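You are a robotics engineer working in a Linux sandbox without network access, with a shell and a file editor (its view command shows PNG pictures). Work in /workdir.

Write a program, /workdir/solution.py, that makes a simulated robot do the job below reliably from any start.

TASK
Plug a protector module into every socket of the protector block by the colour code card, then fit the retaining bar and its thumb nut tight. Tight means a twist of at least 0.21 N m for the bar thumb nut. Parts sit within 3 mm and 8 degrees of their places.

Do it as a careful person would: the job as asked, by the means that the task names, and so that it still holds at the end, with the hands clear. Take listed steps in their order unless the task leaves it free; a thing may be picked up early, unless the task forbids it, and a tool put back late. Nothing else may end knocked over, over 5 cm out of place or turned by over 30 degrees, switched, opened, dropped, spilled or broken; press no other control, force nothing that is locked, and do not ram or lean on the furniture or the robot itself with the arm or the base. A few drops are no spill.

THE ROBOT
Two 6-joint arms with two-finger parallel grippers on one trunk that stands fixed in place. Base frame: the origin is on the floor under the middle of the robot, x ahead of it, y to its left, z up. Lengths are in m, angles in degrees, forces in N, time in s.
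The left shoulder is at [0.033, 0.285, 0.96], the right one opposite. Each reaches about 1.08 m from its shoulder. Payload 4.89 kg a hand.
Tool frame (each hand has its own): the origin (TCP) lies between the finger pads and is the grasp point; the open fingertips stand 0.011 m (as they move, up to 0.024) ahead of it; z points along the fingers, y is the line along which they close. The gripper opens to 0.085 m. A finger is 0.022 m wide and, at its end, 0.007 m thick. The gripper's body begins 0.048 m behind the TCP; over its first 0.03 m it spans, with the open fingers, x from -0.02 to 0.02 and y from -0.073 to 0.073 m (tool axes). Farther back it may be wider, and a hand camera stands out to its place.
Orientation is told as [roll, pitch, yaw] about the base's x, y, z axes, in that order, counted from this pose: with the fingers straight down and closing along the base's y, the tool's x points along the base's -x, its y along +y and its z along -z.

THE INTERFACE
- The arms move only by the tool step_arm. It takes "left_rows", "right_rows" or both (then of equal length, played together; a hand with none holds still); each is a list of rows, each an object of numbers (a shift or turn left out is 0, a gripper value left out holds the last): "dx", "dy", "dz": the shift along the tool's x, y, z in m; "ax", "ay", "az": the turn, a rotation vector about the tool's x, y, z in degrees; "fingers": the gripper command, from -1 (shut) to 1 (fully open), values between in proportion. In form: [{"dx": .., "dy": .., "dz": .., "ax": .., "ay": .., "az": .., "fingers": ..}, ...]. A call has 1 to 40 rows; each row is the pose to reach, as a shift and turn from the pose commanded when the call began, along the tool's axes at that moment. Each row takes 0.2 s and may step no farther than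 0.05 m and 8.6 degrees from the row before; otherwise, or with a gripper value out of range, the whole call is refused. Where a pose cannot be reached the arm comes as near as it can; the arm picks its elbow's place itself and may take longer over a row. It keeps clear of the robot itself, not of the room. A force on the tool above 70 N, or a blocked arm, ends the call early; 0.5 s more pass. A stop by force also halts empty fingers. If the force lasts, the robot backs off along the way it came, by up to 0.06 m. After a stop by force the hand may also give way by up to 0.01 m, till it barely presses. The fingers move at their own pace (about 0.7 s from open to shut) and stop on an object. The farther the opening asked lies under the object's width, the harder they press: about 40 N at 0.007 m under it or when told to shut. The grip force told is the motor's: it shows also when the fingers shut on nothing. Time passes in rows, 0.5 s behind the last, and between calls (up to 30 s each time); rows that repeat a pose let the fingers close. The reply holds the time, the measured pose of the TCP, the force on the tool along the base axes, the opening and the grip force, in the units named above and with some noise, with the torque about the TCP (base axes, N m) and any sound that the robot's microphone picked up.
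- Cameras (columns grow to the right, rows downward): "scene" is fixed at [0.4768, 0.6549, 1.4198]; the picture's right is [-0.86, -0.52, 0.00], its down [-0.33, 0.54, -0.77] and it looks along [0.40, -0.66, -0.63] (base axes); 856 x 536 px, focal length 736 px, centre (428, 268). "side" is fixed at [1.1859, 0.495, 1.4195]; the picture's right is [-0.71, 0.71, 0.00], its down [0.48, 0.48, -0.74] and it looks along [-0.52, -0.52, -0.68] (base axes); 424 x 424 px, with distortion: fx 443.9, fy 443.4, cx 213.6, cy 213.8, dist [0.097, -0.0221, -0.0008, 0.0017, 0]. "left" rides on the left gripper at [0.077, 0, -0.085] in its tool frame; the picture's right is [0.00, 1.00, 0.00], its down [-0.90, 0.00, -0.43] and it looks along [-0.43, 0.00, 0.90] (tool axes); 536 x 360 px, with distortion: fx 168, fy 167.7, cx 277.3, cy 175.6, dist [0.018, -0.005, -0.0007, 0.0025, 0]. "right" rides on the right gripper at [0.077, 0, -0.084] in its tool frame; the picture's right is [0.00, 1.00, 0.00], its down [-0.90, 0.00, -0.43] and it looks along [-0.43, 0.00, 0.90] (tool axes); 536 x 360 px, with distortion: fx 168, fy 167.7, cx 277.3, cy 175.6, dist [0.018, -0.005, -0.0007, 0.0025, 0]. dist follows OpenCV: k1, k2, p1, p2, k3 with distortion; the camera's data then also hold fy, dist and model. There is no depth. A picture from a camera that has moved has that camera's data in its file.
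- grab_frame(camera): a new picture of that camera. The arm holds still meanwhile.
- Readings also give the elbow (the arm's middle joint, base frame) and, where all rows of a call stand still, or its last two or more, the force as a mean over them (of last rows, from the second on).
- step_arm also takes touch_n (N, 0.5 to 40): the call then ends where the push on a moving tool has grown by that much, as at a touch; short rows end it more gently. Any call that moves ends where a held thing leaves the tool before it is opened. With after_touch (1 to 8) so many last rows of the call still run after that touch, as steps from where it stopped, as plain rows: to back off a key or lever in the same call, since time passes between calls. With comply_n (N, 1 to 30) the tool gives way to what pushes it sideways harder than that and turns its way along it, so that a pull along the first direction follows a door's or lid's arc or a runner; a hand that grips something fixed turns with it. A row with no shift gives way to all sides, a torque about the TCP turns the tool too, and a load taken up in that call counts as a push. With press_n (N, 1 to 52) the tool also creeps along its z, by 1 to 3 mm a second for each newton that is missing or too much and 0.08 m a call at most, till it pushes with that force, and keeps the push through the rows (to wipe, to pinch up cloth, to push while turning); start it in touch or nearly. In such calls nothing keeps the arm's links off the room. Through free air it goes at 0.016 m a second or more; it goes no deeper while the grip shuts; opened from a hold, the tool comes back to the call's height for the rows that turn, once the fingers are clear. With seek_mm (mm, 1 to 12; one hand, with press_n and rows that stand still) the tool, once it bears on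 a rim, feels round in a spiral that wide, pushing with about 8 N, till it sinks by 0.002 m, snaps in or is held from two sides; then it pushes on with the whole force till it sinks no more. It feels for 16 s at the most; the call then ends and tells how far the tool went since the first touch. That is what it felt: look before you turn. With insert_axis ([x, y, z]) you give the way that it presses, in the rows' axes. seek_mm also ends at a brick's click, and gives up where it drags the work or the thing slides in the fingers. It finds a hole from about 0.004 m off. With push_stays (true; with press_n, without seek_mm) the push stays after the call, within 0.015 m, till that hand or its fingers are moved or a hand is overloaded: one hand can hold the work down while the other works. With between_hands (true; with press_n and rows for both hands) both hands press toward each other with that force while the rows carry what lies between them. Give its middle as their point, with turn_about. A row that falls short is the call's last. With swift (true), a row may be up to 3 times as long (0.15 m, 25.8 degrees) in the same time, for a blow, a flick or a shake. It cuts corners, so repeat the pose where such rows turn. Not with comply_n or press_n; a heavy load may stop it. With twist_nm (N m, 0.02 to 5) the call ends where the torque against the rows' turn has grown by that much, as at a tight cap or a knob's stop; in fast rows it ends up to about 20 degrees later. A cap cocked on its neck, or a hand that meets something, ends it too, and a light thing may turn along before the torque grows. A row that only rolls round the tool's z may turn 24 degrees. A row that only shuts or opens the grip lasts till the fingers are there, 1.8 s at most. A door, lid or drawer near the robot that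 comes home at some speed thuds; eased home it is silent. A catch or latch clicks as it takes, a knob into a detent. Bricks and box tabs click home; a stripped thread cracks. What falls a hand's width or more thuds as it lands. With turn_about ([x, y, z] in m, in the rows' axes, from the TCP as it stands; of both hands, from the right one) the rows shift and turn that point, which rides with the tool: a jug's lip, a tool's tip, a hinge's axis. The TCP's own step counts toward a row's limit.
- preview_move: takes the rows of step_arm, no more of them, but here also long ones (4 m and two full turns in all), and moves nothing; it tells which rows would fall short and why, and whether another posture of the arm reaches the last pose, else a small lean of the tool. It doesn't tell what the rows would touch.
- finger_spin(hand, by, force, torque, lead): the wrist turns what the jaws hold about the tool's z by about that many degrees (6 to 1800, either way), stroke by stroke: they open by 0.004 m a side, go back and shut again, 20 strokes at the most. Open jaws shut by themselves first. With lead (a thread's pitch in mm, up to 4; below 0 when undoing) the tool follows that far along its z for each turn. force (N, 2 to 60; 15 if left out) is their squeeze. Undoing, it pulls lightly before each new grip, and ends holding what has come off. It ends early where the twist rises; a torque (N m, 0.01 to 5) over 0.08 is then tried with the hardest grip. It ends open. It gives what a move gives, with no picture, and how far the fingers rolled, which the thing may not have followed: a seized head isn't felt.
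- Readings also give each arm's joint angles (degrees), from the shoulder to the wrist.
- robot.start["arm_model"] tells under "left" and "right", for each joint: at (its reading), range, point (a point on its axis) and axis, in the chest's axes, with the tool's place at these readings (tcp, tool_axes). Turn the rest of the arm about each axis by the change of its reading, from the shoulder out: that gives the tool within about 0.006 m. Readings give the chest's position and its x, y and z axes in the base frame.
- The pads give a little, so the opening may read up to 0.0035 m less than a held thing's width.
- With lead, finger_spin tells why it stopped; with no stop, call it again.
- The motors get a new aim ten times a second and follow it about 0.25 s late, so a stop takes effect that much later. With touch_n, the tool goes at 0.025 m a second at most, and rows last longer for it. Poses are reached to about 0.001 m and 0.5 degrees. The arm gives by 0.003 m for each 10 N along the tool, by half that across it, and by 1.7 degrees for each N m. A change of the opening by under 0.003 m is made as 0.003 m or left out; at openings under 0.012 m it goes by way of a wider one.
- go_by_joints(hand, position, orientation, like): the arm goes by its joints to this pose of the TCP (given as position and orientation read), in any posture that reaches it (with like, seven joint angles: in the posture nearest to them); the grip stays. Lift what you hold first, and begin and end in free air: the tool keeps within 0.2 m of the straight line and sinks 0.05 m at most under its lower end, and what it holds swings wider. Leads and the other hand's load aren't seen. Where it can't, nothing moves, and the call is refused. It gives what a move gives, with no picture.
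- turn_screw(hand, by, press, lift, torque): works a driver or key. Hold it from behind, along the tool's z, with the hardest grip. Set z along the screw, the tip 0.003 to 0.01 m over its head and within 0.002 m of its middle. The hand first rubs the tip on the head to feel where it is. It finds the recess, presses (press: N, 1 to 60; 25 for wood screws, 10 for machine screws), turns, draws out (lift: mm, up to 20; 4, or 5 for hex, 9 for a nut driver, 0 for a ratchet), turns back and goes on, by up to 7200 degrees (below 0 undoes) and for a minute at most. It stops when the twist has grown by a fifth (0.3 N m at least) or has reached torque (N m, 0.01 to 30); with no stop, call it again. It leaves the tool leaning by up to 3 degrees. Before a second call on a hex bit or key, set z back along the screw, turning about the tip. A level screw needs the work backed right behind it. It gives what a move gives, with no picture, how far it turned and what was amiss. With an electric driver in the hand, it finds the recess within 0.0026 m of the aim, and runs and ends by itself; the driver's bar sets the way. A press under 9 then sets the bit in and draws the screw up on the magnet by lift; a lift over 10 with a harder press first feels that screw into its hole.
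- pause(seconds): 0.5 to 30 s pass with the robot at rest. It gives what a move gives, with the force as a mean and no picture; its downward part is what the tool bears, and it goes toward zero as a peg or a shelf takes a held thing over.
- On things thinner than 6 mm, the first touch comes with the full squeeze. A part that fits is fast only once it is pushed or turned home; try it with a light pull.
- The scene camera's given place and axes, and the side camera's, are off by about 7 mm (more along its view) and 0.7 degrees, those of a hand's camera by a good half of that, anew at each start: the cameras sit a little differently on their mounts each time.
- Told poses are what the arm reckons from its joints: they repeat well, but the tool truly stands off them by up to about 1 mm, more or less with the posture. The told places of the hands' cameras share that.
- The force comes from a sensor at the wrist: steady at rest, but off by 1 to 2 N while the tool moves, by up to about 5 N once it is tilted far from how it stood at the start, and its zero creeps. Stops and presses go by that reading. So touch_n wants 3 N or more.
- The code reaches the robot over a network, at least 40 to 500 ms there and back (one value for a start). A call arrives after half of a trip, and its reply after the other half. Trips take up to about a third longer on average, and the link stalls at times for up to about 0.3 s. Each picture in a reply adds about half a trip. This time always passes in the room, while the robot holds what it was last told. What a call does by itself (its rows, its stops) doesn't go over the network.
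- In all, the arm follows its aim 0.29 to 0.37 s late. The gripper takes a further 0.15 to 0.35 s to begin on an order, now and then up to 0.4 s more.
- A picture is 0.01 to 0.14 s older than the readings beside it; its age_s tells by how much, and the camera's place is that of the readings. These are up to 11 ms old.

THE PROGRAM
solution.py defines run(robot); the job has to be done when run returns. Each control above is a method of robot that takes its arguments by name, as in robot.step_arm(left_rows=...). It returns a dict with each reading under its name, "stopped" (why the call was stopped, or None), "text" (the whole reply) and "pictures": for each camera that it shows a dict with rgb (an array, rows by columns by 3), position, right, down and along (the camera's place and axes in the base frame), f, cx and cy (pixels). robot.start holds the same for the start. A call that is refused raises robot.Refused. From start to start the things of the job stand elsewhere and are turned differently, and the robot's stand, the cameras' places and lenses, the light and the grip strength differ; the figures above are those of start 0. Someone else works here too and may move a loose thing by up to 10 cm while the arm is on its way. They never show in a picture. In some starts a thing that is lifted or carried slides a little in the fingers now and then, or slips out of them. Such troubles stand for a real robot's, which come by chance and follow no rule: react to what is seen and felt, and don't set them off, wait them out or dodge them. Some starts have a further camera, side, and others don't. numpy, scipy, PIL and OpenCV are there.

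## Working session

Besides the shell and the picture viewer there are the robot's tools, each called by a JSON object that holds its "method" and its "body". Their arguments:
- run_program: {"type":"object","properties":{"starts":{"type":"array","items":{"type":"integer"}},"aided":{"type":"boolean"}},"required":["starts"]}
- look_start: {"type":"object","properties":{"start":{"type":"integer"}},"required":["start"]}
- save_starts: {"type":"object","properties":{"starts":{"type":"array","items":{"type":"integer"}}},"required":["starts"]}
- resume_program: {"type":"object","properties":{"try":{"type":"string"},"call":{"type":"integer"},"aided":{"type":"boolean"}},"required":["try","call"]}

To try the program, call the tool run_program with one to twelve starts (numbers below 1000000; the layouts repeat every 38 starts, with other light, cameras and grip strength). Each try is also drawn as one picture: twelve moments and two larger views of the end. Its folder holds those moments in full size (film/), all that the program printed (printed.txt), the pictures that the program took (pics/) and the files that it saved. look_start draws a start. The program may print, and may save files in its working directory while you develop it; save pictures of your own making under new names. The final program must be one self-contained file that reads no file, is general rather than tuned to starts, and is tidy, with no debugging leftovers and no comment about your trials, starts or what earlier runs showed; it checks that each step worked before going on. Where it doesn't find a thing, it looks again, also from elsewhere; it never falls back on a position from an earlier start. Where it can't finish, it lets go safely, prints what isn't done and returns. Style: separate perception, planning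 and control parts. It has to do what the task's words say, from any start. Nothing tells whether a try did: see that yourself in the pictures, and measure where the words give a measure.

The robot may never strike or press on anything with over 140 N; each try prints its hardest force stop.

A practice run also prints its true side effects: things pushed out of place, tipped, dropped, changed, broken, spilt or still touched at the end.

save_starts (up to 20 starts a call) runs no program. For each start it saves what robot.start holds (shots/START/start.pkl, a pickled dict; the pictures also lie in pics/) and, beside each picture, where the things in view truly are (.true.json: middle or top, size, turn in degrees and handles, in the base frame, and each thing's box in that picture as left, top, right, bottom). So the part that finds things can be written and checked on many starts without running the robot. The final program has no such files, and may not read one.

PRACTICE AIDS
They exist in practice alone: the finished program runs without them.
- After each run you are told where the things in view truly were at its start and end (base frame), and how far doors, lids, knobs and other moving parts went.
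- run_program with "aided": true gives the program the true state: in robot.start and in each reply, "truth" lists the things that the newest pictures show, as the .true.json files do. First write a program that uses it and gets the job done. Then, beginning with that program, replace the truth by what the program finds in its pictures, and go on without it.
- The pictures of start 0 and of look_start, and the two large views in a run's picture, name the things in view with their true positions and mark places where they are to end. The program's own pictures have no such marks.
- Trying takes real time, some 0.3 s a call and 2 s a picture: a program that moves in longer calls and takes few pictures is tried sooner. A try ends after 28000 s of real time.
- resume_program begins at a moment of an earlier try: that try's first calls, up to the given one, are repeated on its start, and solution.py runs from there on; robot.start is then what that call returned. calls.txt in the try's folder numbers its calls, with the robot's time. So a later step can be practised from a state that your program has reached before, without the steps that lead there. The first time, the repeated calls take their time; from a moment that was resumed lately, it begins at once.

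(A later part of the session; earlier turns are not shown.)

```bash
cd /workdir; cat dev/go.sh dev/build.sh; cat src/10_geometry.py src/15_parts.py src/20_picture.py
```

```text
#!/bin/bash
cd /workdir/dev; ./build.sh; cat sol.py $1 logger.py > ../solution.py; python3 -m pyflakes sol.py 2>/dev/null | grep -v "'note'"; python3 -c "import sys;sys.path.insert(0,'..');import solution"; date
#!/bin/bash
cd /workdir; cat src/[0-9]*.py > dev/sol.py
"""Fill a protector block by its colour code card, then fit the retaining bar and thumb nut.

The file has five parts: geometry and the dimensions of the parts, perception (pictures to
poses), planning (poses to grasps and paths), control (paths to robot calls) and the job.
Lengths are in metres and angles in degrees; a pose is a 4 x 4 matrix in the base frame.
"""
import contextlib
import copy
import functools
import heapq
import itertools
from collections import Counter
from dataclasses import dataclass, field, replace

import cv2
import numpy as np
from numpy.linalg import inv, norm
from scipy.ndimage import gaussian_filter, maximum_filter, maximum_filter1d
from scipy.optimize import least_squares
from scipy.spatial.distance import cdist
from scipy.spatial.transform import Rotation

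MM = 0.001
X, Y, UP = np.eye(3)
HANDS = ("left", "right")
OTHER = {"left": "right", "right": "left"}


class Trouble(Exception):
    """A step did not work out, and may be tried again."""


class Impasse(Exception):
    """There is no way to go on."""


# ======================================================================================
# Geometry
# ======================================================================================

def shift(x=0.0, y=0.0, z=0.0):
    pose = np.eye(4)
    pose[:3, 3] = x, y, z
    return pose


def turn(axis, degrees):
    i, j = {"x": (1, 2), "y": (2, 0), "z": (0, 1)}[axis]
    cos, sin = np.cos(np.radians(degrees)), np.sin(np.radians(degrees))
    pose = np.eye(4)
    pose[i, i], pose[i, j], pose[j, i], pose[j, j] = cos, -sin, sin, cos
    return pose


def motion(vector):
    """The pose for a shift and a rotation vector (in radians)."""
    pose = shift(*vector[:3])
    pose[:3, :3] = cv2.Rodrigues(np.array(vector[3:6], float))[0]
    return pose


def motion_of(pose):
    return np.r_[pose[:3, 3], Rotation.from_matrix(pose[:3, :3]).as_rotvec()]


def level(x, y, z, yaw):
    return shift(x, y, z) @ turn("z", yaw)


def yaw_of(pose):
    return np.degrees(np.arctan2(pose[1, 0], pose[0, 0]))


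def raised(pose, height, up=UP):
    return shift(*height * up) @ pose


def unit(vector):
    return np.asarray(vector) / norm(vector)


def frame(y, z):
    """The turn that has these directions as its y and z axes."""
    pose = np.eye(4)
    pose[:3, :3] = np.c_[np.cross(unit(y), unit(z)), unit(y), unit(z)]
    return pose


def apply(pose, points):
    return np.asarray(points, float) @ pose[:3, :3].T + pose[:3, 3]


def distance(a, b):
    return norm(a[:3, 3] - b[:3, 3])


def angle(a, b):
    return np.degrees(norm(motion_of(inv(a) @ b)[3:]))


def between(a, b, share):
    return a @ motion(share * motion_of(inv(a) @ b))


class Boxes:
    """A solid, as a union of oriented boxes."""

    SIGNS = np.array(list(itertools.product((-1, 1), repeat=3)), float)

    def __init__(self, poses=(), halves=()):
        self.poses = np.array(poses, float).reshape(-1, 4, 4)
        self.halves = np.array(halves, float).reshape(-1, 3)

    def __add__(self, other):
        return union([self, other])

    def at(self, pose):
        return Boxes(pose @ self.poses, self.halves)

    def grown(self, margin):
        return Boxes(self.poses, self.halves + margin)

    def corners(self):
        local = self.SIGNS * self.halves[:, None]
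        return local @ self.poses[:, :3, :3].transpose(0, 2, 1) + self.poses[:, None, :3, 3]

    def bottom(self):
        return self.corners()[..., 2].min()

    def contains(self, points):
        inside = np.zeros(len(points), bool)
        for pose, half in zip(self.poses, self.halves):
            inside |= (np.abs(apply(inv(pose), points)) < half).all(1)
        return inside

    def hit(self, origin, rays):
        """How far along each ray the solid begins; infinity where the ray misses it."""
        rays = np.asarray(rays, np.float32)
        flat = rays.reshape(-1, 3).T
        nearest = np.full(flat.shape[1], np.inf, np.float32)
        for pose, half in zip(self.poses.astype(np.float32), self.halves):
            start = (origin - pose[:3, 3]) @ pose[:3, :3]
            slope = 1 / (pose[:3, :3].T @ flat + np.float32(1e-9))
            low = np.float32(-half - start)[:, None] * slope
            high = np.float32(half - start)[:, None] * slope
            enter, leave = np.minimum(low, high).max(0), np.maximum(low, high).min(0)
            np.minimum(nearest, enter, out=nearest, where=(enter < leave) & (leave > 0))
        return nearest.reshape(rays.shape[:-1])

    def gap(self, other, limit=0.03):
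        """The gap to another solid, up to a limit, by separating axes; negative in overlap."""
        offsets = other.poses[None, :, :3, 3] - self.poses[:, None, :3, 3]
        extents = [(np.abs(s.poses[:, :3, :3]) @ s.halves[..., None])[..., 0]
                   for s in (self, other)]
        i, j = np.nonzero((np.abs(offsets) < extents[0][:, None] + extents[1] + limit).all(2))
        if not len(i):
            return limit
        faces = np.concatenate([self.poses[i, :3, :3], other.poses[j, :3, :3]], 2)
        normals = faces.transpose(0, 2, 1)
        crossed = np.cross(normals[:, :3, None], normals[:, None, 3:]).reshape(-1, 9, 3)
        lengths = norm(crossed, axis=2, keepdims=True)
        crossed = np.where(lengths > 1e-3, crossed / (lengths + 1e-12), normals[:, :1])
        axes = np.concatenate([normals, crossed], 1)
        spans = np.abs(axes @ faces) @ np.c_[self.halves[i], other.halves[j]][..., None]
        return min(limit, (np.abs(axes @ offsets[i, j, :, None]) - spans).max(1).min())


def box(x, y, z):
    """A box from its extents in mm; each is a (low, high) pair, or a size about zero."""
    ends = np.array([e if isinstance(e, tuple) else (-e / 2, e / 2) for e in (x, y, z)]) * MM
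    return Boxes(shift(*ends.mean(1)), np.abs(ends[:, 1] - ends[:, 0]) / 2)


def drum(diameter, z):
    """A twelve-sided prism about the z axis, in mm."""
    slab = box(diameter, diameter * np.tan(np.pi / 12), z)
    return union(slab.at(turn("z", yaw)) for yaw in range(0, 180, 30))


def union(solids):
    solids = [Boxes(), *solids]
    return Boxes(np.concatenate([solid.poses for solid in solids]),
                 np.concatenate([solid.halves for solid in solids]))


def pair(solid):
    return solid + solid.at(turn("z", 180))


# ---- The parts, each in its own frame ----

BENCH_HEIGHT = 0.74  # nominal; measured again together with the block
LOW_CLUTTER = 62 * MM  # how high small things may stand on the part of the bench that was seen
TALL_CLUTTER = 110 * MM  # the same for the rest of it

# Block: the origin is the middle of its top face, x runs along the rows of sockets.
BLOCK_HEIGHT = 24 * MM
BLOCK_FACE = (214 * MM, 106 * MM)
SOCKETS = [shift((column - 2.5) * 34 * MM, row * 19 * MM)
           for row in (1, -1) for column in range(6)]
POST_PITCH = 116 * MM
POSTS = [shift(k * POST_PITCH) for k in (-1, 0, 1)]
BLOCK_POSTS = union((box(11, 11, (-20, 21)) + box(5, 5, (21, top))).at(post)
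                    for post, top in zip(POSTS, (32, 36, 32)))
BLOCK = box(250, 120, (-24, -20)) + box(214, 106, (-20, 0)) + BLOCK_POSTS

# Card: the origin is on the bench under the middle of its leaning face.
CARD_FACE = shift(z=51 * MM) @ turn("x", 55)
CARD_SIZE = (220 * MM, 120 * MM)
CARD = box(220, 120, (-3, 0)).at(CARD_FACE) + box(220, (0, 36), (0, 48))

# Module: the origin is between the pins, under the body; z points to the handle.
MODULE_CASE = box(20, 16, (0, 20)) + box(18, 7, (20, 38))
MODULE_PINS = pair(box((3.4, 5.6), 4, (-9, 0)))
MODULE = MODULE_CASE + MODULE_PINS
ON_FACE = shift(z=8 * MM) @ turn("x", -90) @ shift(z=-16 * MM)
ON_EDGE = raised(ON_FACE, 2 * MM) @ turn("z", 90)
ON_PINS = shift(z=9 * MM)

# Holder: the origin is the middle of its top face.
HOLDER_HEIGHT = 20 * MM
HOLDER = box(170, 124, (-20, 0))
POCKETS = [shift((column - 1.5) * 42 * MM, row * 42 * MM, -6 * MM)
           for row in (1, 0, -1) for column in range(4)]

# Bar: the origin is the middle of its underside. It waits on a wooden rest.
BAR = box(250, 28, (0, 6))
BAR_TOP = shift(z=6 * MM)
REST_HEIGHT = 10 * MM
REST = pair(box((68, 86), 40, (-10, 4))) + box(150, 14, (-10, 0))

# Thumb nut: the origin is the middle of its foot.
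NUT = drum(14, (0, 14)) + drum(26.6, (14, 25))
NUT_TOP = shift(z=25 * MM)
ON_FOOT = np.eye(4)
ON_HEAD = NUT_TOP @ turn("x", 180)
ON_RIM = shift(z=13.6 * MM) @ turn("x", -90) @ shift(z=-19.5 * MM)

# The tool frame when the fingers point straight down.
DOWN = turn("y", 180)
FULLY_OPEN = 0.085


def fingertip(opening):
    """How far the fingertips stand ahead of the TCP; they swing on a parallel linkage."""
    return 0.05715 * np.sqrt(1 - (opening / 0.1143 - 0.096) ** 2) - 0.0328


@functools.lru_cache
def finger_solid(opening):
    inner, tip = opening / 2 / MM, fingertip(opening) / MM
    return pair(box(22, (inner, inner + 7.5), (tip - 38, tip))
                + box(22, (inner, inner + 13.3), (tip - 38, tip - 5.7)))


@functools.lru_cache
def palm_solid(opening):
    inner, tip = opening / 2 / MM, fingertip(opening) / MM
    knuckle = box(28, (inner, inner + 31), (tip - 52, tip - 33))
    link = box(39, (-7, 32), (-4, 60)).at(
        shift(0, 13 * MM, -79 * MM) @ turn("x", -np.degrees(np.arcsin(opening / 0.1143 - 0.096))))
    crank = box(22, (20, 70), (-88, -47))
    return pair(knuckle + link + crank) + box(76, 86, (-150, -72))


@functools.lru_cache
def hand_solid(opening):
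    """The whole hand; all but the fingers is made larger, to keep it well clear."""
    camera = box((40, 106), 36, (-128, -75))
    wrist = box((-62, -30), 40, (-135, -72)) + box(86, 86, (-300, -150))
    return finger_solid(opening) + (palm_solid(opening) + camera + wrist).grown(3 * MM)


# ======================================================================================
# Perception
# ======================================================================================

def blur(image, sigma):
    across, down = np.ones(2) * sigma
    return cv2.GaussianBlur(image, (0, 0), across, sigmaY=down)


def sample(image, pixels):
    pixels = np.asarray(pixels, np.float32)
    return cv2.remap(image, pixels[..., 0], pixels[..., 1], cv2.INTER_CUBIC,
                     borderMode=cv2.BORDER_REPLICATE)


def balanced(rgb):
    """Takes the colour cast out, judged by the bright and nearly grey pixels."""
    colours = rgb[::4, ::4].reshape(-1, 3)
    pale = (colours.min(1) > np.maximum(0.7 * colours.max(1), 70)) & (colours.max(1) < 250)
    if pale.sum() < 100:
        return rgb
    return rgb / np.median(colours[pale] / colours[pale].mean(1, keepdims=True), 0)


class Picture:
    """A camera picture. For a hand camera, its pose is the tool's pose times the mount."""

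    def __init__(self, data, hand=None, tool=None, opening=None, mounts=None):
        self.hand, self.tool, self.opening, self.mounts = hand, tool, opening, mounts
        self.load = Boxes()  # what the hand holds in front of the camera
        self.told = np.eye(4)
        self.told[:3] = np.array([data[k] for k in ("right", "down", "along", "position")]).T
        self.focal = np.array([data["f"], data.get("fy", data["f"])], float)
        self.centre = np.array([data["cx"], data["cy"]], float)
        self.lens = np.array(data.get("dist", np.zeros(5)), float)
        self.rgb = balanced(np.asarray(data["rgb"])[..., :3].astype(np.float32))
        self.light = blur((self.rgb / 255) ** 2, 0.7)
        self.tone = np.log(self.rgb.mean(2) + 12)
        self.size = np.array(self.tone.shape[::-1])

    @property
    def pose(self):
        return self.told if self.hand is None else self.tool @ self.mounts[self.hand]

    @property
    def eye(self):
        return self.pose[:3, 3]

    def project(self, points):
        local = apply(inv(self.pose), points)
        depth = np.maximum(local[..., 2], 1e-4)
        x, y = np.clip(local[..., 0] / depth, -2, 2), np.clip(local[..., 1] / depth, -1.5, 1.5)
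        k1, k2, p1, p2, k3 = self.lens
        r = x * x + y * y
        gain = 1 + r * (k1 + r * (k2 + r * k3))
        bent = np.stack([x * gain + 2 * p1 * x * y + p2 * (r + 2 * x * x),
                         y * gain + 2 * p2 * x * y + p1 * (r + 2 * y * y)], -1)
        return bent * self.focal + self.centre

    def rays(self, pixels):
        pixels = np.asarray(pixels, float)
        bent = ((pixels - self.centre) / self.focal).reshape(-1, 1, 2)
        flat = cv2.undistortPoints(bent, np.eye(3), self.lens).reshape(pixels.shape)
        return np.concatenate([flat, np.ones_like(flat[..., :1])], -1) @ self.pose[:3, :3].T

    def on_level(self, pixels, height):
        """Where the pixels' rays meet a level plane."""
        rays = self.rays(pixels)
        return self.eye + rays * (height - self.eye[2]) / np.minimum(rays[..., 2:], -1e-3)

    def own(self, margin=2 * MM):
        """The camera's own hand and its load, with a margin round the fingers."""
        if self.hand is None or margin is None:
            return Boxes()
        hand = finger_solid(self.opening).grown(margin) + palm_solid(self.opening).grown(2 * MM)
        return hand.at(self.tool) + self.load

    def shows(self, points, screens=Boxes(), margin=2 * MM):
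        """Which points are in the frame, not behind the screens and a margin off the own hand."""
        pixels, screens = self.project(points), screens + self.own(margin)
        inside = ((pixels > 2) & (pixels < self.size - 3)).all(-1)
        return inside & (screens.hit(self.eye, np.asarray(points) - self.eye) > 0.995)

    def flattened(self, plane, size, step, screens=Boxes(), image=None):
        """The picture drawn on a plane (x to the right, y up), and where that is seen."""
        columns, rows = round(size[0] / step), round(size[1] / step)
        x, y = np.meshgrid(np.arange(columns) - (columns - 1) / 2,
                           (rows - 1) / 2 - np.arange(rows))
        points = apply(plane, np.stack([x, y, 0 * x], -1) * step)
        seen = self.shows(points[1::3, 1::3], screens).astype(np.float32)
        seen = cv2.resize(seen, (columns, rows)) > 0.9
        return sample(self.tone if image is None else image, self.project(points)), seen


class Drawing:
    """A flat pattern, drawn in mm about its middle in the layout of Picture.flattened."""

    FINE = 4

    def __init__(self, size, step, background=0.0):
        self.shape = (round(size[0] / step), round(size[1] / step))
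        self.scale = self.FINE * MM / step
        self.canvas = np.full((self.shape[1] * self.FINE, self.shape[0] * self.FINE),
                              background, np.float32)

    def fill(self, x, y, width, height, ink):
        """Fills a rectangle with a number or with a picture."""
        middle = np.array(self.canvas.shape[::-1]) / 2 + np.array([x, -y]) * self.scale
        half = np.array([width, height]) * self.scale / 2
        (left, top), (right, bottom) = np.round([middle - half, middle + half]).astype(int)
        if isinstance(ink, np.ndarray):
            ink = cv2.resize(ink, (right - left, bottom - top), interpolation=cv2.INTER_AREA)
        self.canvas[top:bottom, left:right] = ink

    def image(self):
        return cv2.resize(self.canvas, self.shape, interpolation=cv2.INTER_AREA)


def lettering(text):
    """The text in bold sans-serif strokes, cropped to its ink."""
    sheet = np.zeros((120, 70 * len(text) + 40), np.uint8)
    left = 20
    for letter in text:
        glyph = np.zeros((120, 120), np.uint8)
        cv2.putText(glyph, letter, (20, 90), cv2.FONT_HERSHEY_SIMPLEX, 2, 255, 8)
        inked = np.flatnonzero(glyph.any(0))
        glyph = glyph[:, inked[0]:inked[-1] + 1] if len(inked) else glyph[:, :12]
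        snug = 3 if letter in "AVT" else 0
        sheet[:, left - snug:left - snug + glyph.shape[1]] |= glyph
        left += glyph.shape[1] + 7 - 2 * snug
    x, y, width, height = cv2.boundingRect(sheet)
    return sheet[y:y + height, x:x + width].astype(np.float32) / 255


def detail(image, seen, fine, coarse):
    """A band-pass of the seen part of an image; zero elsewhere."""
    weight = np.ones(image.shape, np.float32) * seen
    sharp, smooth = (blur(image * weight, s) / (blur(weight, s) + 1e-4) for s in (fine, coarse))
    return (sharp - smooth) * weight


def best_match(image, pattern):
    """The best correlation, and the pattern's offset (right, up) there from the middle."""
    scores = cv2.matchTemplate(image, pattern, cv2.TM_CCORR)
    energy = cv2.matchTemplate(image * image, np.ones_like(pattern), cv2.TM_CCORR)
    scores /= np.sqrt(np.maximum(energy, 0.2 * energy.mean()) * np.sum(pattern ** 2) + 1e-12)
    _, score, _, (column, row) = cv2.minMaxLoc(scores)
    offset = np.array([column, row]) - (np.array(scores.shape[::-1]) - 1) / 2
    for axis, line in enumerate((scores[row, max(column - 1, 0):column + 2],
                                 scores[max(row - 1, 0):row + 2, column])):
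        if len(line) == 3:
            offset[axis] += (line[2] - line[0]) / (2 * (2 * line[1] - line[0] - line[2]) + 1e-9)
    return score, offset * (1, -1)


def texture(image, seen=True, faint=0.04):
    """Dark-and-light detail and edge directions, each levelled so that lighting hardly counts."""
    smooth = blur(image, 0.8)
    slope_y, slope_x = np.gradient(detail(smooth, seen, 0.3, 3))
    power = slope_x ** 2 + slope_y ** 2 + (faint / 2) ** 2
    layers = [np.tanh(detail(image, seen, 0.8, 4) / (3 * faint)),
              (slope_x ** 2 - slope_y ** 2) / power, 2 * slope_x * slope_y / power]
    return np.dstack([layer * seen for layer in layers]).astype(np.float32)


def search(view, pattern, yaws, count=1):
    """Finds a pattern in a texture; the best (score, offset in pixels, turn) at distinct spots."""
    middle, scores = (np.array(pattern.shape[::-1]) - 1) / 2, []
    for yaw in yaws:
        warp = cv2.getRotationMatrix2D(tuple(middle), float(yaw), 1)
        half = np.ceil(np.abs(warp[:, :2]) @ middle).astype(int)
        warp[:, 2] += half - middle
        turned = texture(cv2.warpAffine(pattern, warp, 2 * half + 1,
                                        borderMode=cv2.BORDER_REPLICATE), faint=0.1)
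        padded = np.pad(view, ((half[1],) * 2, (half[0],) * 2, (0, 0)))
        scores.append(cv2.matchTemplate(padded, turned, cv2.TM_CCORR) / np.sum(turned ** 2))
    best, turns, found = np.max(scores, 0), np.argmax(scores, 0), []
    for _ in range(count):
        _, score, _, spot = cv2.minMaxLoc(best)
        offset = (spot - (np.array(best.shape[::-1]) - 1) / 2) * (1, -1)
        found.append((score, offset, yaws[turns[spot[::-1]]]))
        cv2.circle(best, spot, 8, -1, -1)
    return found


def find_flat(pictures, pattern, around, span, yaws, step, count=1, screens=Boxes()):
    """The best (score, pose) of a flat pattern within a span of the plane about a pose."""
    flats = [picture.flattened(around, np.ones(2) * span, step, screens) for picture in pictures]
    cover = np.maximum(sum(seen for _, seen in flats), 1).astype(np.float32)
    view = sum(texture(*flat) for flat in flats) / cover[..., None]
    return [(score, around @ level(*offset * step, 0, yaw))
            for score, offset, yaw in search(view, pattern(step), yaws, count)]
```

```bash
cd /workdir; cat src/21_outline.py src/22_block.py src/23_calibration.py src/24_volume.py
```

```text
# ---- Fitting the outline of a model to the edges in pictures ----

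# Weights of red, green and blue under which a surface stands out from its surroundings.
HUES = {"black": (-0.33, -0.33, -0.33), "blue": (-1.0, 0.0, 0.8), "red": (0.8, -1.2, 0.2),
        "green": (-0.9, 1.2, -0.5), "brass": (0.5, 0.35, -1.0), "any": (0.0, 0.0, 0.0)}


def edge(start, end, outward, hue, spacing=2.5):
    """Rows of (point, direction, outward side, hue) along a straight edge, given in mm."""
    start, end = np.array(start, float), np.array(end, float)
    count = max(1, round(norm(end - start) / spacing))
    points = start + (end - start) * (np.arange(count)[:, None] + 0.7) / (count + 0.4)
    rest = [(end - start) / norm(end - start), outward, HUES[hue]]
    return np.concatenate([points[:, None] * MM, np.tile(rest, (count, 1, 1))], 1)


def polygon(corners, hue, spacing=2.5):
    """The edges of a level polygon, whose corners run anticlockwise."""
    corners = np.c_[corners, np.zeros(len(corners))]
    return np.concatenate([edge(a, b, np.cross(b - a, (0, 0, 1)) / norm(b - a), hue, spacing)
                           for a, b in zip(corners, np.roll(corners, -1, 0))])


def rectangle(width, height, hue, spacing=2.5):
    return polygon(np.array([(-1, -1), (1, -1), (1, 1), (-1, 1)]) * (width, height) / 2,
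                   hue, spacing)


def circle(diameter, hue, count=12):
    around = np.linspace(0, 2 * np.pi, count, endpoint=False)
    radius = diameter / 2 / np.cos(np.pi / count)
    return polygon(radius * np.c_[np.cos(around), np.sin(around)], hue, diameter)


def placed(edges, *poses):
    """The edges once at each of the poses."""
    return np.concatenate([np.concatenate([apply(pose, edges[:, :1]),
                                           edges[:, 1:3] @ pose[:3, :3].T, edges[:, 3:]], 1)
                           for pose in poses])


@functools.cache
def creases(solid):
    """Points along the edges of a solid's boxes, with the normals of both adjoining faces."""
    rows = []
    for pose, half in zip(solid.poses, solid.halves):
        for along, first, second in itertools.product(range(3), (-1, 1), (-1, 1)):
            run, a, b = np.roll(np.eye(3), -along, 0) * [[1], [first], [second]]
            line = edge((a + b - run) * half / MM, (a + b + run) * half / MM, a, "any")
            rows.append(placed(line, pose))
            rows[-1][:, 3] = pose[:3, :3] @ b
    return np.concatenate(rows)


def silhouette(solid, pose, eye, hue, whole=None):
    """The edges that bound a solid (or that part of a whole) as seen from a point."""
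    eye, rows = apply(inv(pose), eye), creases(solid)
    facing = np.einsum("nk,nfk->nf", eye - rows[:, 0], rows[:, 2:])
    rows = rows[facing.prod(1) < 0]
    outward = np.cross(rows[:, 1], rows[:, 0] - eye)
    side = np.sign(np.sum(outward * rows[:, 2:].sum(1), 1))
    rows[:, 2], rows[:, 3] = outward * (side / norm(outward, axis=1))[:, None], HUES[hue]
    free = np.isinf((whole or solid).hit(eye, rows[:, 0] + 0.6 * MM * rows[:, 2] - eye))
    return placed(rows[free], pose)


class Probe:
    """What a picture shows on short lines across the visible ones of some edges."""

    STEP = 0.5  # pixels between samples

    def __init__(self, picture, edges, reach, screens=Boxes(), margin=1.5 * MM):
        edges = edges[picture.shows(edges[:, 0] + 0.3 * MM * edges[:, 2], screens, margin)]
        self.picture, self.points, self.count = picture, edges[:, 0], len(edges)
        if not self.count:
            return
        self.pixels = picture.project(self.points)
        along, outward = (picture.project(self.points + 0.1 * MM * edges[:, k]) - self.pixels
                          for k in (1, 2))
        across = along[:, ::-1] * (1, -1) / (norm(along, axis=1, keepdims=True) + 1e-12)
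        self.normals = across * np.sign(np.sum(across * outward, 1, keepdims=True))
        near = norm(self.points - picture.eye, axis=1).min()
        self.middle = int((2 * reach * picture.focal[0] / near + 5) / self.STEP)
        offsets = np.arange(-self.middle, self.middle + 1)[:, None] * self.STEP
        colours = sample(picture.light, self.pixels[:, None] + offsets * self.normals[:, None])
        slopes = -np.gradient(colours, self.STEP, axis=1)
        self.slope = np.where(edges[:, 3].any(1, keepdims=True),
                              np.einsum("ntc,nc->nt", slopes, edges[:, 3]),
                              np.abs(slopes).mean(2))
        bright = np.maximum(maximum_filter1d(colours.max(2), 11), 1e-3)
        faint = 0.05 * bright + 0.008 * np.sqrt(bright)
        self.strength = self.slope / np.hypot(maximum_filter1d(np.abs(self.slope), 11), faint)
        self.strength = maximum_filter1d(np.maximum(self.strength, 0) ** 2, 3)

    def shifts(self, points):
        """How far other places of the points lie along the lines, in pixels."""
        return np.sum((self.picture.project(points) - self.pixels) * self.normals, -1)

    def support(self, shifts):
        """How much of an edge, from 0 to 1, each line shows at a shift."""
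        index = np.clip(np.rint(shifts / self.STEP).astype(int) + self.middle, 0, 2 * self.middle)
        return self.strength[np.arange(self.count), index]

    def peaks(self, shifts):
        """The shifts of the nearest edges, and the trust in them."""
        lines, index = np.arange(self.count), np.arange(1, 2 * self.middle)
        before, at, after = self.slope[:, :-2], self.slope[:, 1:-1], self.slope[:, 2:]
        away = (index - self.middle) * self.STEP - np.reshape(shifts, (-1, 1))
        trust = self.strength[:, 1:-1] * (at >= before) * (at > after) * np.exp(-away ** 2 / 5)
        best = trust.argmax(1)
        before, at, after = before[lines, best], at[lines, best], after[lines, best]
        fine = np.clip((after - before) / (2 * (2 * at - before - after) + 1e-9), -0.5, 0.5)
        return (best + 1 + fine - self.middle) * self.STEP, trust[lines, best]


@dataclass(order=True)
class Fit:
    """A fitted pose, the share of its outline that is borne out, and the count of points seen."""
    score: float
    pose: np.ndarray = field(compare=False)
    count: int = 0


def slack(reach, degrees, plane):
    """Freedom to shift in a plane and to turn about its z axis, as small motions."""
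    moves = [shift(x=reach), shift(y=reach), turn("z", degrees)][:3 if degrees else 2]
    return [(plane, motion_of(move)) for move in moves]


def level_slack(pose, reach, degrees):
    return slack(reach, degrees, shift(*pose[:3, 3]))


def fit(pictures, outline, pose, freedom, screens=Boxes(), margin=1.5 * MM):
    """Moves a pose within its freedom till outline(pose, picture) lies on the pictures' edges."""
    def moved(amounts):
        steps = [plane @ motion(amount * vector) @ inv(plane)
                 for amount, (plane, vector) in zip(amounts, freedom)]
        return functools.reduce(np.matmul, steps)

    amounts, units = np.zeros(len(freedom)), np.eye(len(freedom))
    reach = sum(norm(vector[:3]) / 2 + 0.04 * norm(vector[3:]) for _, vector in freedom)
    for coarse in (True, True, False):
        guess = moved(amounts) @ pose
        probes = [Probe(p, outline(guess, p), reach * coarse, screens, margin) for p in pictures]
        probes = [probe for probe in probes if probe.count]
        if sum(probe.count for probe in probes) < 6:
            return Fit(0.0, pose)
        rates = [np.array([probe.shifts(apply(moved(one / 20), probe.points)) * 20
                           for one in units]) for probe in probes]
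        step = np.zeros(len(freedom))
        if coarse:
            counts = np.clip(np.ceil(np.quantile(np.abs(np.hstack(rates)), 0.9, axis=1)), 1, 14)
            counts[3:] = 0
            grid = np.array(list(itertools.product(
                *(np.arange(-n, n + 1) / max(n, 1) for n in counts))))
            scores = np.hstack([probe.support((grid - amounts) @ rate)
                                for probe, rate in zip(probes, rates)])
            step = grid[np.argmax(scores.mean(1) - 0.02 * np.sum(grid ** 2, 1))] - amounts
        peaks, trust = np.hstack([probe.peaks(step @ rate) for probe, rate in zip(probes, rates)])
        rate = np.hstack(rates)
        for _ in range(4):
            weighted = rate * trust / (0.25 + (peaks - step @ rate) ** 2)
            step = np.linalg.solve(weighted @ rate.T + 4 * units, weighted @ peaks - 4 * amounts)
        amounts += step
    support = np.hstack([probe.support(step @ rate) for probe, rate in zip(probes, rates)])
    return Fit(support.mean(), moved(amounts) @ pose, len(support))


# ---- Flat patterns to search for, and reading what is printed ----

SERVICES = ("VOICE", "DATA", "ALARM", "SPARE")
COLOURS = ("black", "blue", "red", "green")
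SWATCHES = [(x, y) for x in (-90.5, 19) for y in (17, -10.5)]  # on the card's face, in mm


def label_places(socket):
    """Where a socket's number and service word are printed, in mm."""
    x, y = socket[:2, 3] / MM
    return ((x, 47.3), (x, 36.1)) if y > 0 else ((x, -35.8), (x, -47.0))


def draw_socket(drawing, x, y):
    drawing.fill(x, y, 23.8, 17.8, -0.35)
    drawing.fill(x, y, 22.6, 16.6, -0.05)
    for slot in (-4.5, 4.5):
        drawing.fill(x + slot, y, 3.2, 7, -1.0)


def block_pattern(step):
    drawing = Drawing((0.23, 0.122), step, -1.0)
    drawing.fill(0, 0, *np.divide(BLOCK_FACE, MM), 0.0)
    for number, socket in enumerate(SOCKETS, 1):
        figure, word = label_places(socket)
        draw_socket(drawing, *socket[:2, 3] / MM)
        drawing.fill(*figure, 6.6 * len(str(number)), 9, -lettering(str(number)))
        drawing.fill(*word, 29.6, 7, -0.35)
    return drawing.image()


def find_block(picture, around, span, yaws=range(-90, 90, 4), step=2.5 * MM):
    """The block's best pose within a level square about a pose, and how well it matches."""
    rough = find_flat([picture], block_pattern, around, span, yaws, step)[0][1]
    finer = [flip + k for flip in (0, 180) for k in range(-2, 3)]
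    return find_flat([picture], block_pattern, rough, 0.3, finer, 1.25 * MM)[0]


def socket_marks(picture, block, slack):
    """Pairs of an empty socket's place on the block and its pixel."""
    step, size = 0.25 * MM, np.array([28, 22]) * MM
    drawing = Drawing(size, step)
    draw_socket(drawing, 0, 0)
    marks = []
    for socket in SOCKETS:
        place = block @ socket
        tone, seen = picture.flattened(place, size + 2 * slack, step, BLOCK_POSTS.at(block))
        rim = round(slack / step) + 16
        if seen[rim:-rim, rim:-rim].mean() < 0.97:
            continue
        pixel = norm(place[:3, 3] - picture.eye) / picture.focal[0] / step
        score, offset = best_match(detail(tone, seen, 1.5, 10),
                                   detail(blur(drawing.image(), pixel), True, 1.5, 10))
        if score > 0.6:
            marks.append((socket[:3, 3], picture.project(apply(place, [*offset * step, 0]))))
    return marks


def card_pattern(step):
    drawing = Drawing(CARD_SIZE, step)
    drawing.fill(0, 43.7, 200, 11, -lettering("PROTECTOR COLOUR CODE"))
    for x, y in SWATCHES:
        drawing.fill(x, y, 27, 22, -1.0)
        drawing.fill(x + 51.5, y, 65, 14, -0.35)
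    for y in (-35, -46.5):
        drawing.fill(-8, y, 190, 6, -0.2)
    return drawing.image()


def holder_pattern(step):
    drawing = Drawing((0.186, 0.14), step, -0.08)
    drawing.fill(0, 0, 170, 124, 0.0)
    for pocket in POCKETS:
        drawing.fill(*pocket[:2, 3] / MM, 22, 18, -0.6)
    return drawing.image()


def read_service(pictures, place, width, screens=Boxes()):
    """Which service word of that width (in mm) is printed at a pose; None if it is unclear."""
    step, size = width * MM / 100, np.array([1.04, 0.34]) * width * MM
    drawings = {}
    for word, height in itertools.product(SERVICES, (0.19, 0.225, 0.26)):
        drawings[word, height] = Drawing(size, step)
        drawings[word, height].fill(0, 0, width, height * width, -lettering(word))
    votes = []
    for picture in pictures:
        tone, seen = picture.flattened(place, size + 0.1 * width * MM, step, screens)
        pixel = norm(place[:3, 3] - picture.eye) / picture.focal[0] / step
        if seen.mean() > 0.97:
            view = strokes(tone, seen)
            scores = [best_match(view, strokes(blur(drawing.image(), pixel)))[0]
                      for drawing in drawings.values()]
            votes.append(np.reshape(scores, (len(SERVICES), -1)).max(1))
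    if not votes:
        return None
    scores = np.average(votes, axis=0, weights=np.max(votes, 1) ** 4 + 1e-6)
    return SERVICES[scores.argmax()] if scores.max() - np.sort(scores)[-2] > 0.1 else None


def strokes(image, seen=True):
    """The fine, upright detail by which printed words differ."""
    fine = detail(image, seen, 1.5, 7)
    return fine - blur(fine, (9, 0.1))


def colour_at(pictures, points, screens=Boxes()):
    """The name of the colour that the pictures show at some points; None if they are hidden."""
    colours = np.concatenate([sample(p.rgb, p.project(points)[None])[0][p.shows(points, screens)]
                              for p in pictures])
    if not len(colours):
        return None
    red, green, blue = np.median(colours / (colours.max(1, keepdims=True) + 12), 0)
    if max(red, green, blue) - min(red, green, blue) < 0.2:
        return "black"
    if red > green > blue + 0.45 * (red - blue):
        return "brass"
    return ("red", "green", "blue")[np.argmax([red, green, blue])]


def dark_spots(pictures, around, span, screens):
    """Places in a level square where most pictures show something small and dark or coloured."""
    step, inks = 2 * MM, []
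    for picture in pictures:
        flat, seen = picture.flattened(around, (span, span), step, screens, picture.rgb + 12)
        ground = cv2.morphologyEx(blur(flat, 0.8), cv2.MORPH_CLOSE, np.ones((17, 17)))
        inks.append(np.ma.array((1 - flat / ground).max(2), mask=~seen))
    ink = blur(np.ma.median(np.ma.array(inks), 0).filled(0), 2.5)
    rows, columns = np.nonzero((ink > 0.28) & (ink == cv2.dilate(ink, np.ones((11, 11)))))
    middle = (len(ink) - 1) / 2
    return [apply(around, [(column - middle) * step, (middle - row) * step, 0])
            for row, column in zip(rows, columns)]


# ---- The hand cameras' mounts, as measured on the fingers and the block ----

def finger_outline(tool, picture):
    """The edges of the hand's own fingers that its camera sees best."""
    inner, tip = picture.opening / 2 / MM, fingertip(picture.opening) / MM
    edges = np.concatenate([
        edge((8.8, inner + 1, tip), (8.8, inner + 7, tip), (1, 0, 1), "black", 1),
        edge((6, inner, tip), (-6, inner, tip), (0, -1, 0), "black", 4),
        edge((-11, inner, tip - 34), (-11, inner, tip - 8), (0, -1, 0), "black"),
        edge((11, inner + 1.5, tip - 37.5), (11, inner + 6.5, tip - 37.5), (0, 0, 1), "black", 1),
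        edge((8, inner + 13.2, tip - 28), (8, inner + 13.2, tip - 11), (0, 1, 0), "black")])
    return placed(edges, tool, tool @ np.diag([1, -1, 1, 1]))


def mount_from_fingers(pictures, told):
    """Shifts a hand's camera mount, from the told one, till the fingers show where they are."""
    hand, mounts = pictures[0].hand, pictures[0].mounts
    mounts[hand] = told
    riding = [copy.copy(picture) for picture in pictures]
    for picture in riding:
        picture.tool = np.eye(4)
    freedom = [(told, np.r_[reach * MM, 0, 0, 0]) for reach in np.diag([10, 10, 4])]
    fingers = max(fit(riding, finger_outline, shift(*told[:3, 2] * depth * MM), freedom,
                      margin=None) for depth in range(-21, 22, 7))
    if fingers.score > 0.4:
        mounts[hand] = inv(fingers.pose) @ told


def calibrate(pictures, told, block):
    """Fits one hand's camera mount and the block's pose to the fingers and sockets it shows.

    The mount is updated in place. Gives the block's pose and the pictures that bear it out.
    """
    hand, mounts = pictures[0].hand, pictures[0].mounts
    guesses = [find_flat([p], block_pattern, block, 0.3, range(-4, 5), 1.25 * MM)[0][1]
               for p in pictures]
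    marks = [socket_marks(p, guess, 2.5 * MM) for p, guess in zip(pictures, guesses)]
    views = [(p, *map(np.array, zip(*m))) for p, m in zip(pictures, marks) if len(m) >= 3]
    probes = [Probe(p, finger_outline(p.tool, p), 0, margin=None) for p in pictures]
    fingers = [(probe, *probe.peaks(0)) for probe in probes]
    spread = np.array([0.005, 0.005, 0.01, 0.008, 0.008, 0.008, 0.05, 0.05, 0.003, 5])

    def socket_misses(values):
        mounts[hand] = told @ motion(values[:6])
        pose = block @ level(*values[6:])
        return [p.project(apply(pose, points)) - pixels for p, points, pixels in views]

    def misses(values):
        return np.concatenate(
            [miss.ravel() / 0.6 for miss in socket_misses(values)] + [values / spread]
            + [(probe.shifts(probe.points) - peak) * trust / 0.3 for probe, peak, trust in fingers])

    start = np.r_[motion_of(inv(told) @ mounts[hand]), np.zeros(4)]
    values = least_squares(misses, start, x_scale=spread, loss="soft_l1").x
    sound = [view[0] for view, miss in zip(views, socket_misses(values))
             if np.median(norm(miss, axis=1)) < 1.2]
    return block @ level(*values[6:]), sound


# ---- Finding a small thing in any attitude, from the space that its colour fills ----

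SECTORS = {"red": (0, 22), "brass": (44, 16), "green": (125, 40), "blue": (220, 30)}  # of hue


def tint(picture, colour):
    """How much each pixel looks like that colour, or like a small dark hole, from 0 to 1."""
    if colour == "hole":
        tone, ring = blur(picture.tone, 1), cv2.circle(np.zeros((15, 15), np.uint8), (7, 7), 7, 1)
        return np.clip((cv2.erode(tone, ring) - tone - 0.05) / 0.15, 0, 1)
    hue, saturation, value = cv2.split(cv2.cvtColor(blur(picture.rgb, 0.6), cv2.COLOR_RGB2HSV))
    vivid = np.clip((saturation * value / (value + 12) - 0.22) / 0.15, 0, 1)
    if colour == "black":
        return (1 - vivid) * np.clip((0.65 - value / np.quantile(value, 0.8)) / 0.15, 0, 1)
    middle, half = SECTORS[colour]
    return vivid * (np.abs((hue - middle + 180) % 360 - 180) < half)


@functools.cache
def attitudes():
    """Turns that are spread evenly over all ways for a thing with two like sides to lie."""
    tips = np.degrees(np.arccos(np.linspace(1, -1, 160)))
    return np.array([turn("z", 137.5 * k) @ turn("y", tip) @ turn("z", spin)
                     for k, tip in enumerate(tips) for spin in range(0, 180, 20)])


class Volume:
    """A grid over a square of the bench; high where an unknown thing of some colour may be."""

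    HEIGHT = 0.09

    def __init__(self, pictures, colour, around, span, step, known, alike):
        counts = np.ceil(np.array([span, span, self.HEIGHT]) / step).astype(int)
        self.origin, self.step = apply(around, (-span / 2, -span / 2, 0)), step
        points = self.origin + step * np.moveaxis(np.indices(counts), 0, -1).reshape(-1, 3)
        votes = [self.votes(picture, colour, points, known, alike) for picture in pictures]
        taken = known.grown(-MM).contains(points)
        self.grid = np.where(taken, -1.5, np.mean(votes, 0)).reshape(counts)

    @staticmethod
    def votes(picture, colour, points, known, alike):
        """Speaks for points that show the colour, less so in front of known things alike."""
        rays = picture.rays(np.moveaxis(np.indices(picture.size)[:, ::2, ::2], 0, -1))
        hidden = (known + picture.own()).hit(picture.eye, rays)
        worth = np.where(np.isinf(alike.grown(MM).hit(picture.eye, rays)), 1.0, 0.4)
        pixels = np.rint(picture.project(points)).astype(int)
        inside = ((pixels >= 0) & (pixels < picture.size)).all(1)
        column, row = (pixels * inside[:, None]).T
        seen = inside & (apply(inv(picture.pose), points)[:, 2] < hidden[column // 2, row // 2])
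        shown = tint(picture, colour)[row, column]
        return np.where(seen, shown * worth[column // 2, row // 2] - 1.5 * (1 - shown), 0.0)

    def spots(self, size=6):
        """The middles of the filled lumps that stand apart, when blurred by that many mm."""
        filled, cells = np.maximum(self.grid, 0), size * MM / self.step
        near = gaussian_filter(filled, cells, mode="constant")
        wide = gaussian_filter(filled, 3.3 * cells)
        peaks = near == maximum_filter(near, round(24 * MM / self.step))
        return self.origin + self.step * np.argwhere(peaks & (near > np.maximum(0.2, 2 * wide)))

    def poses(self, solid, spot, count):
        """The distinct poses in which a solid best fills the lump about a spot, and no more."""
        inner, outer = (creases(solid.grown(margin * MM))[:, 0] for margin in (-1.5, 2))
        inner, outer, middle = inner[::len(inner) // 50], outer[::len(outer) // 50], inner.mean(0)
        rim = round(0.04 / self.step)
        grid = np.pad(self.grid, rim, constant_values=-1.5)
        spill = np.maximum(grid, -0.5)

        def index(vectors):
            return np.rint(vectors / self.step).astype(int) @ grid.strides // grid.itemsize

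        places = spot + np.array(list(itertools.product(range(-4, 5), repeat=3))) * self.step
        starts, found = index(places - self.origin + rim * self.step)[:, None], []
        for attitude in attitudes() @ shift(*-middle):
            scores = (grid.flat[starts + index(apply(attitude, inner))].mean(1)
                      - spill.flat[starts + index(apply(attitude, outer))].mean(1))
            found.append(Fit(scores.max(), shift(*places[scores.argmax()]) @ attitude))
        distinct = []
        for pose in (candidate.pose for candidate in sorted(found, reverse=True)[:300]):
            if len(distinct) < count and all(
                    cdist(apply(pose, inner), apply(other, inner)).min(1).max() > 7 * MM
                    for other in distinct):
                distinct.append(pose)
        return distinct
```

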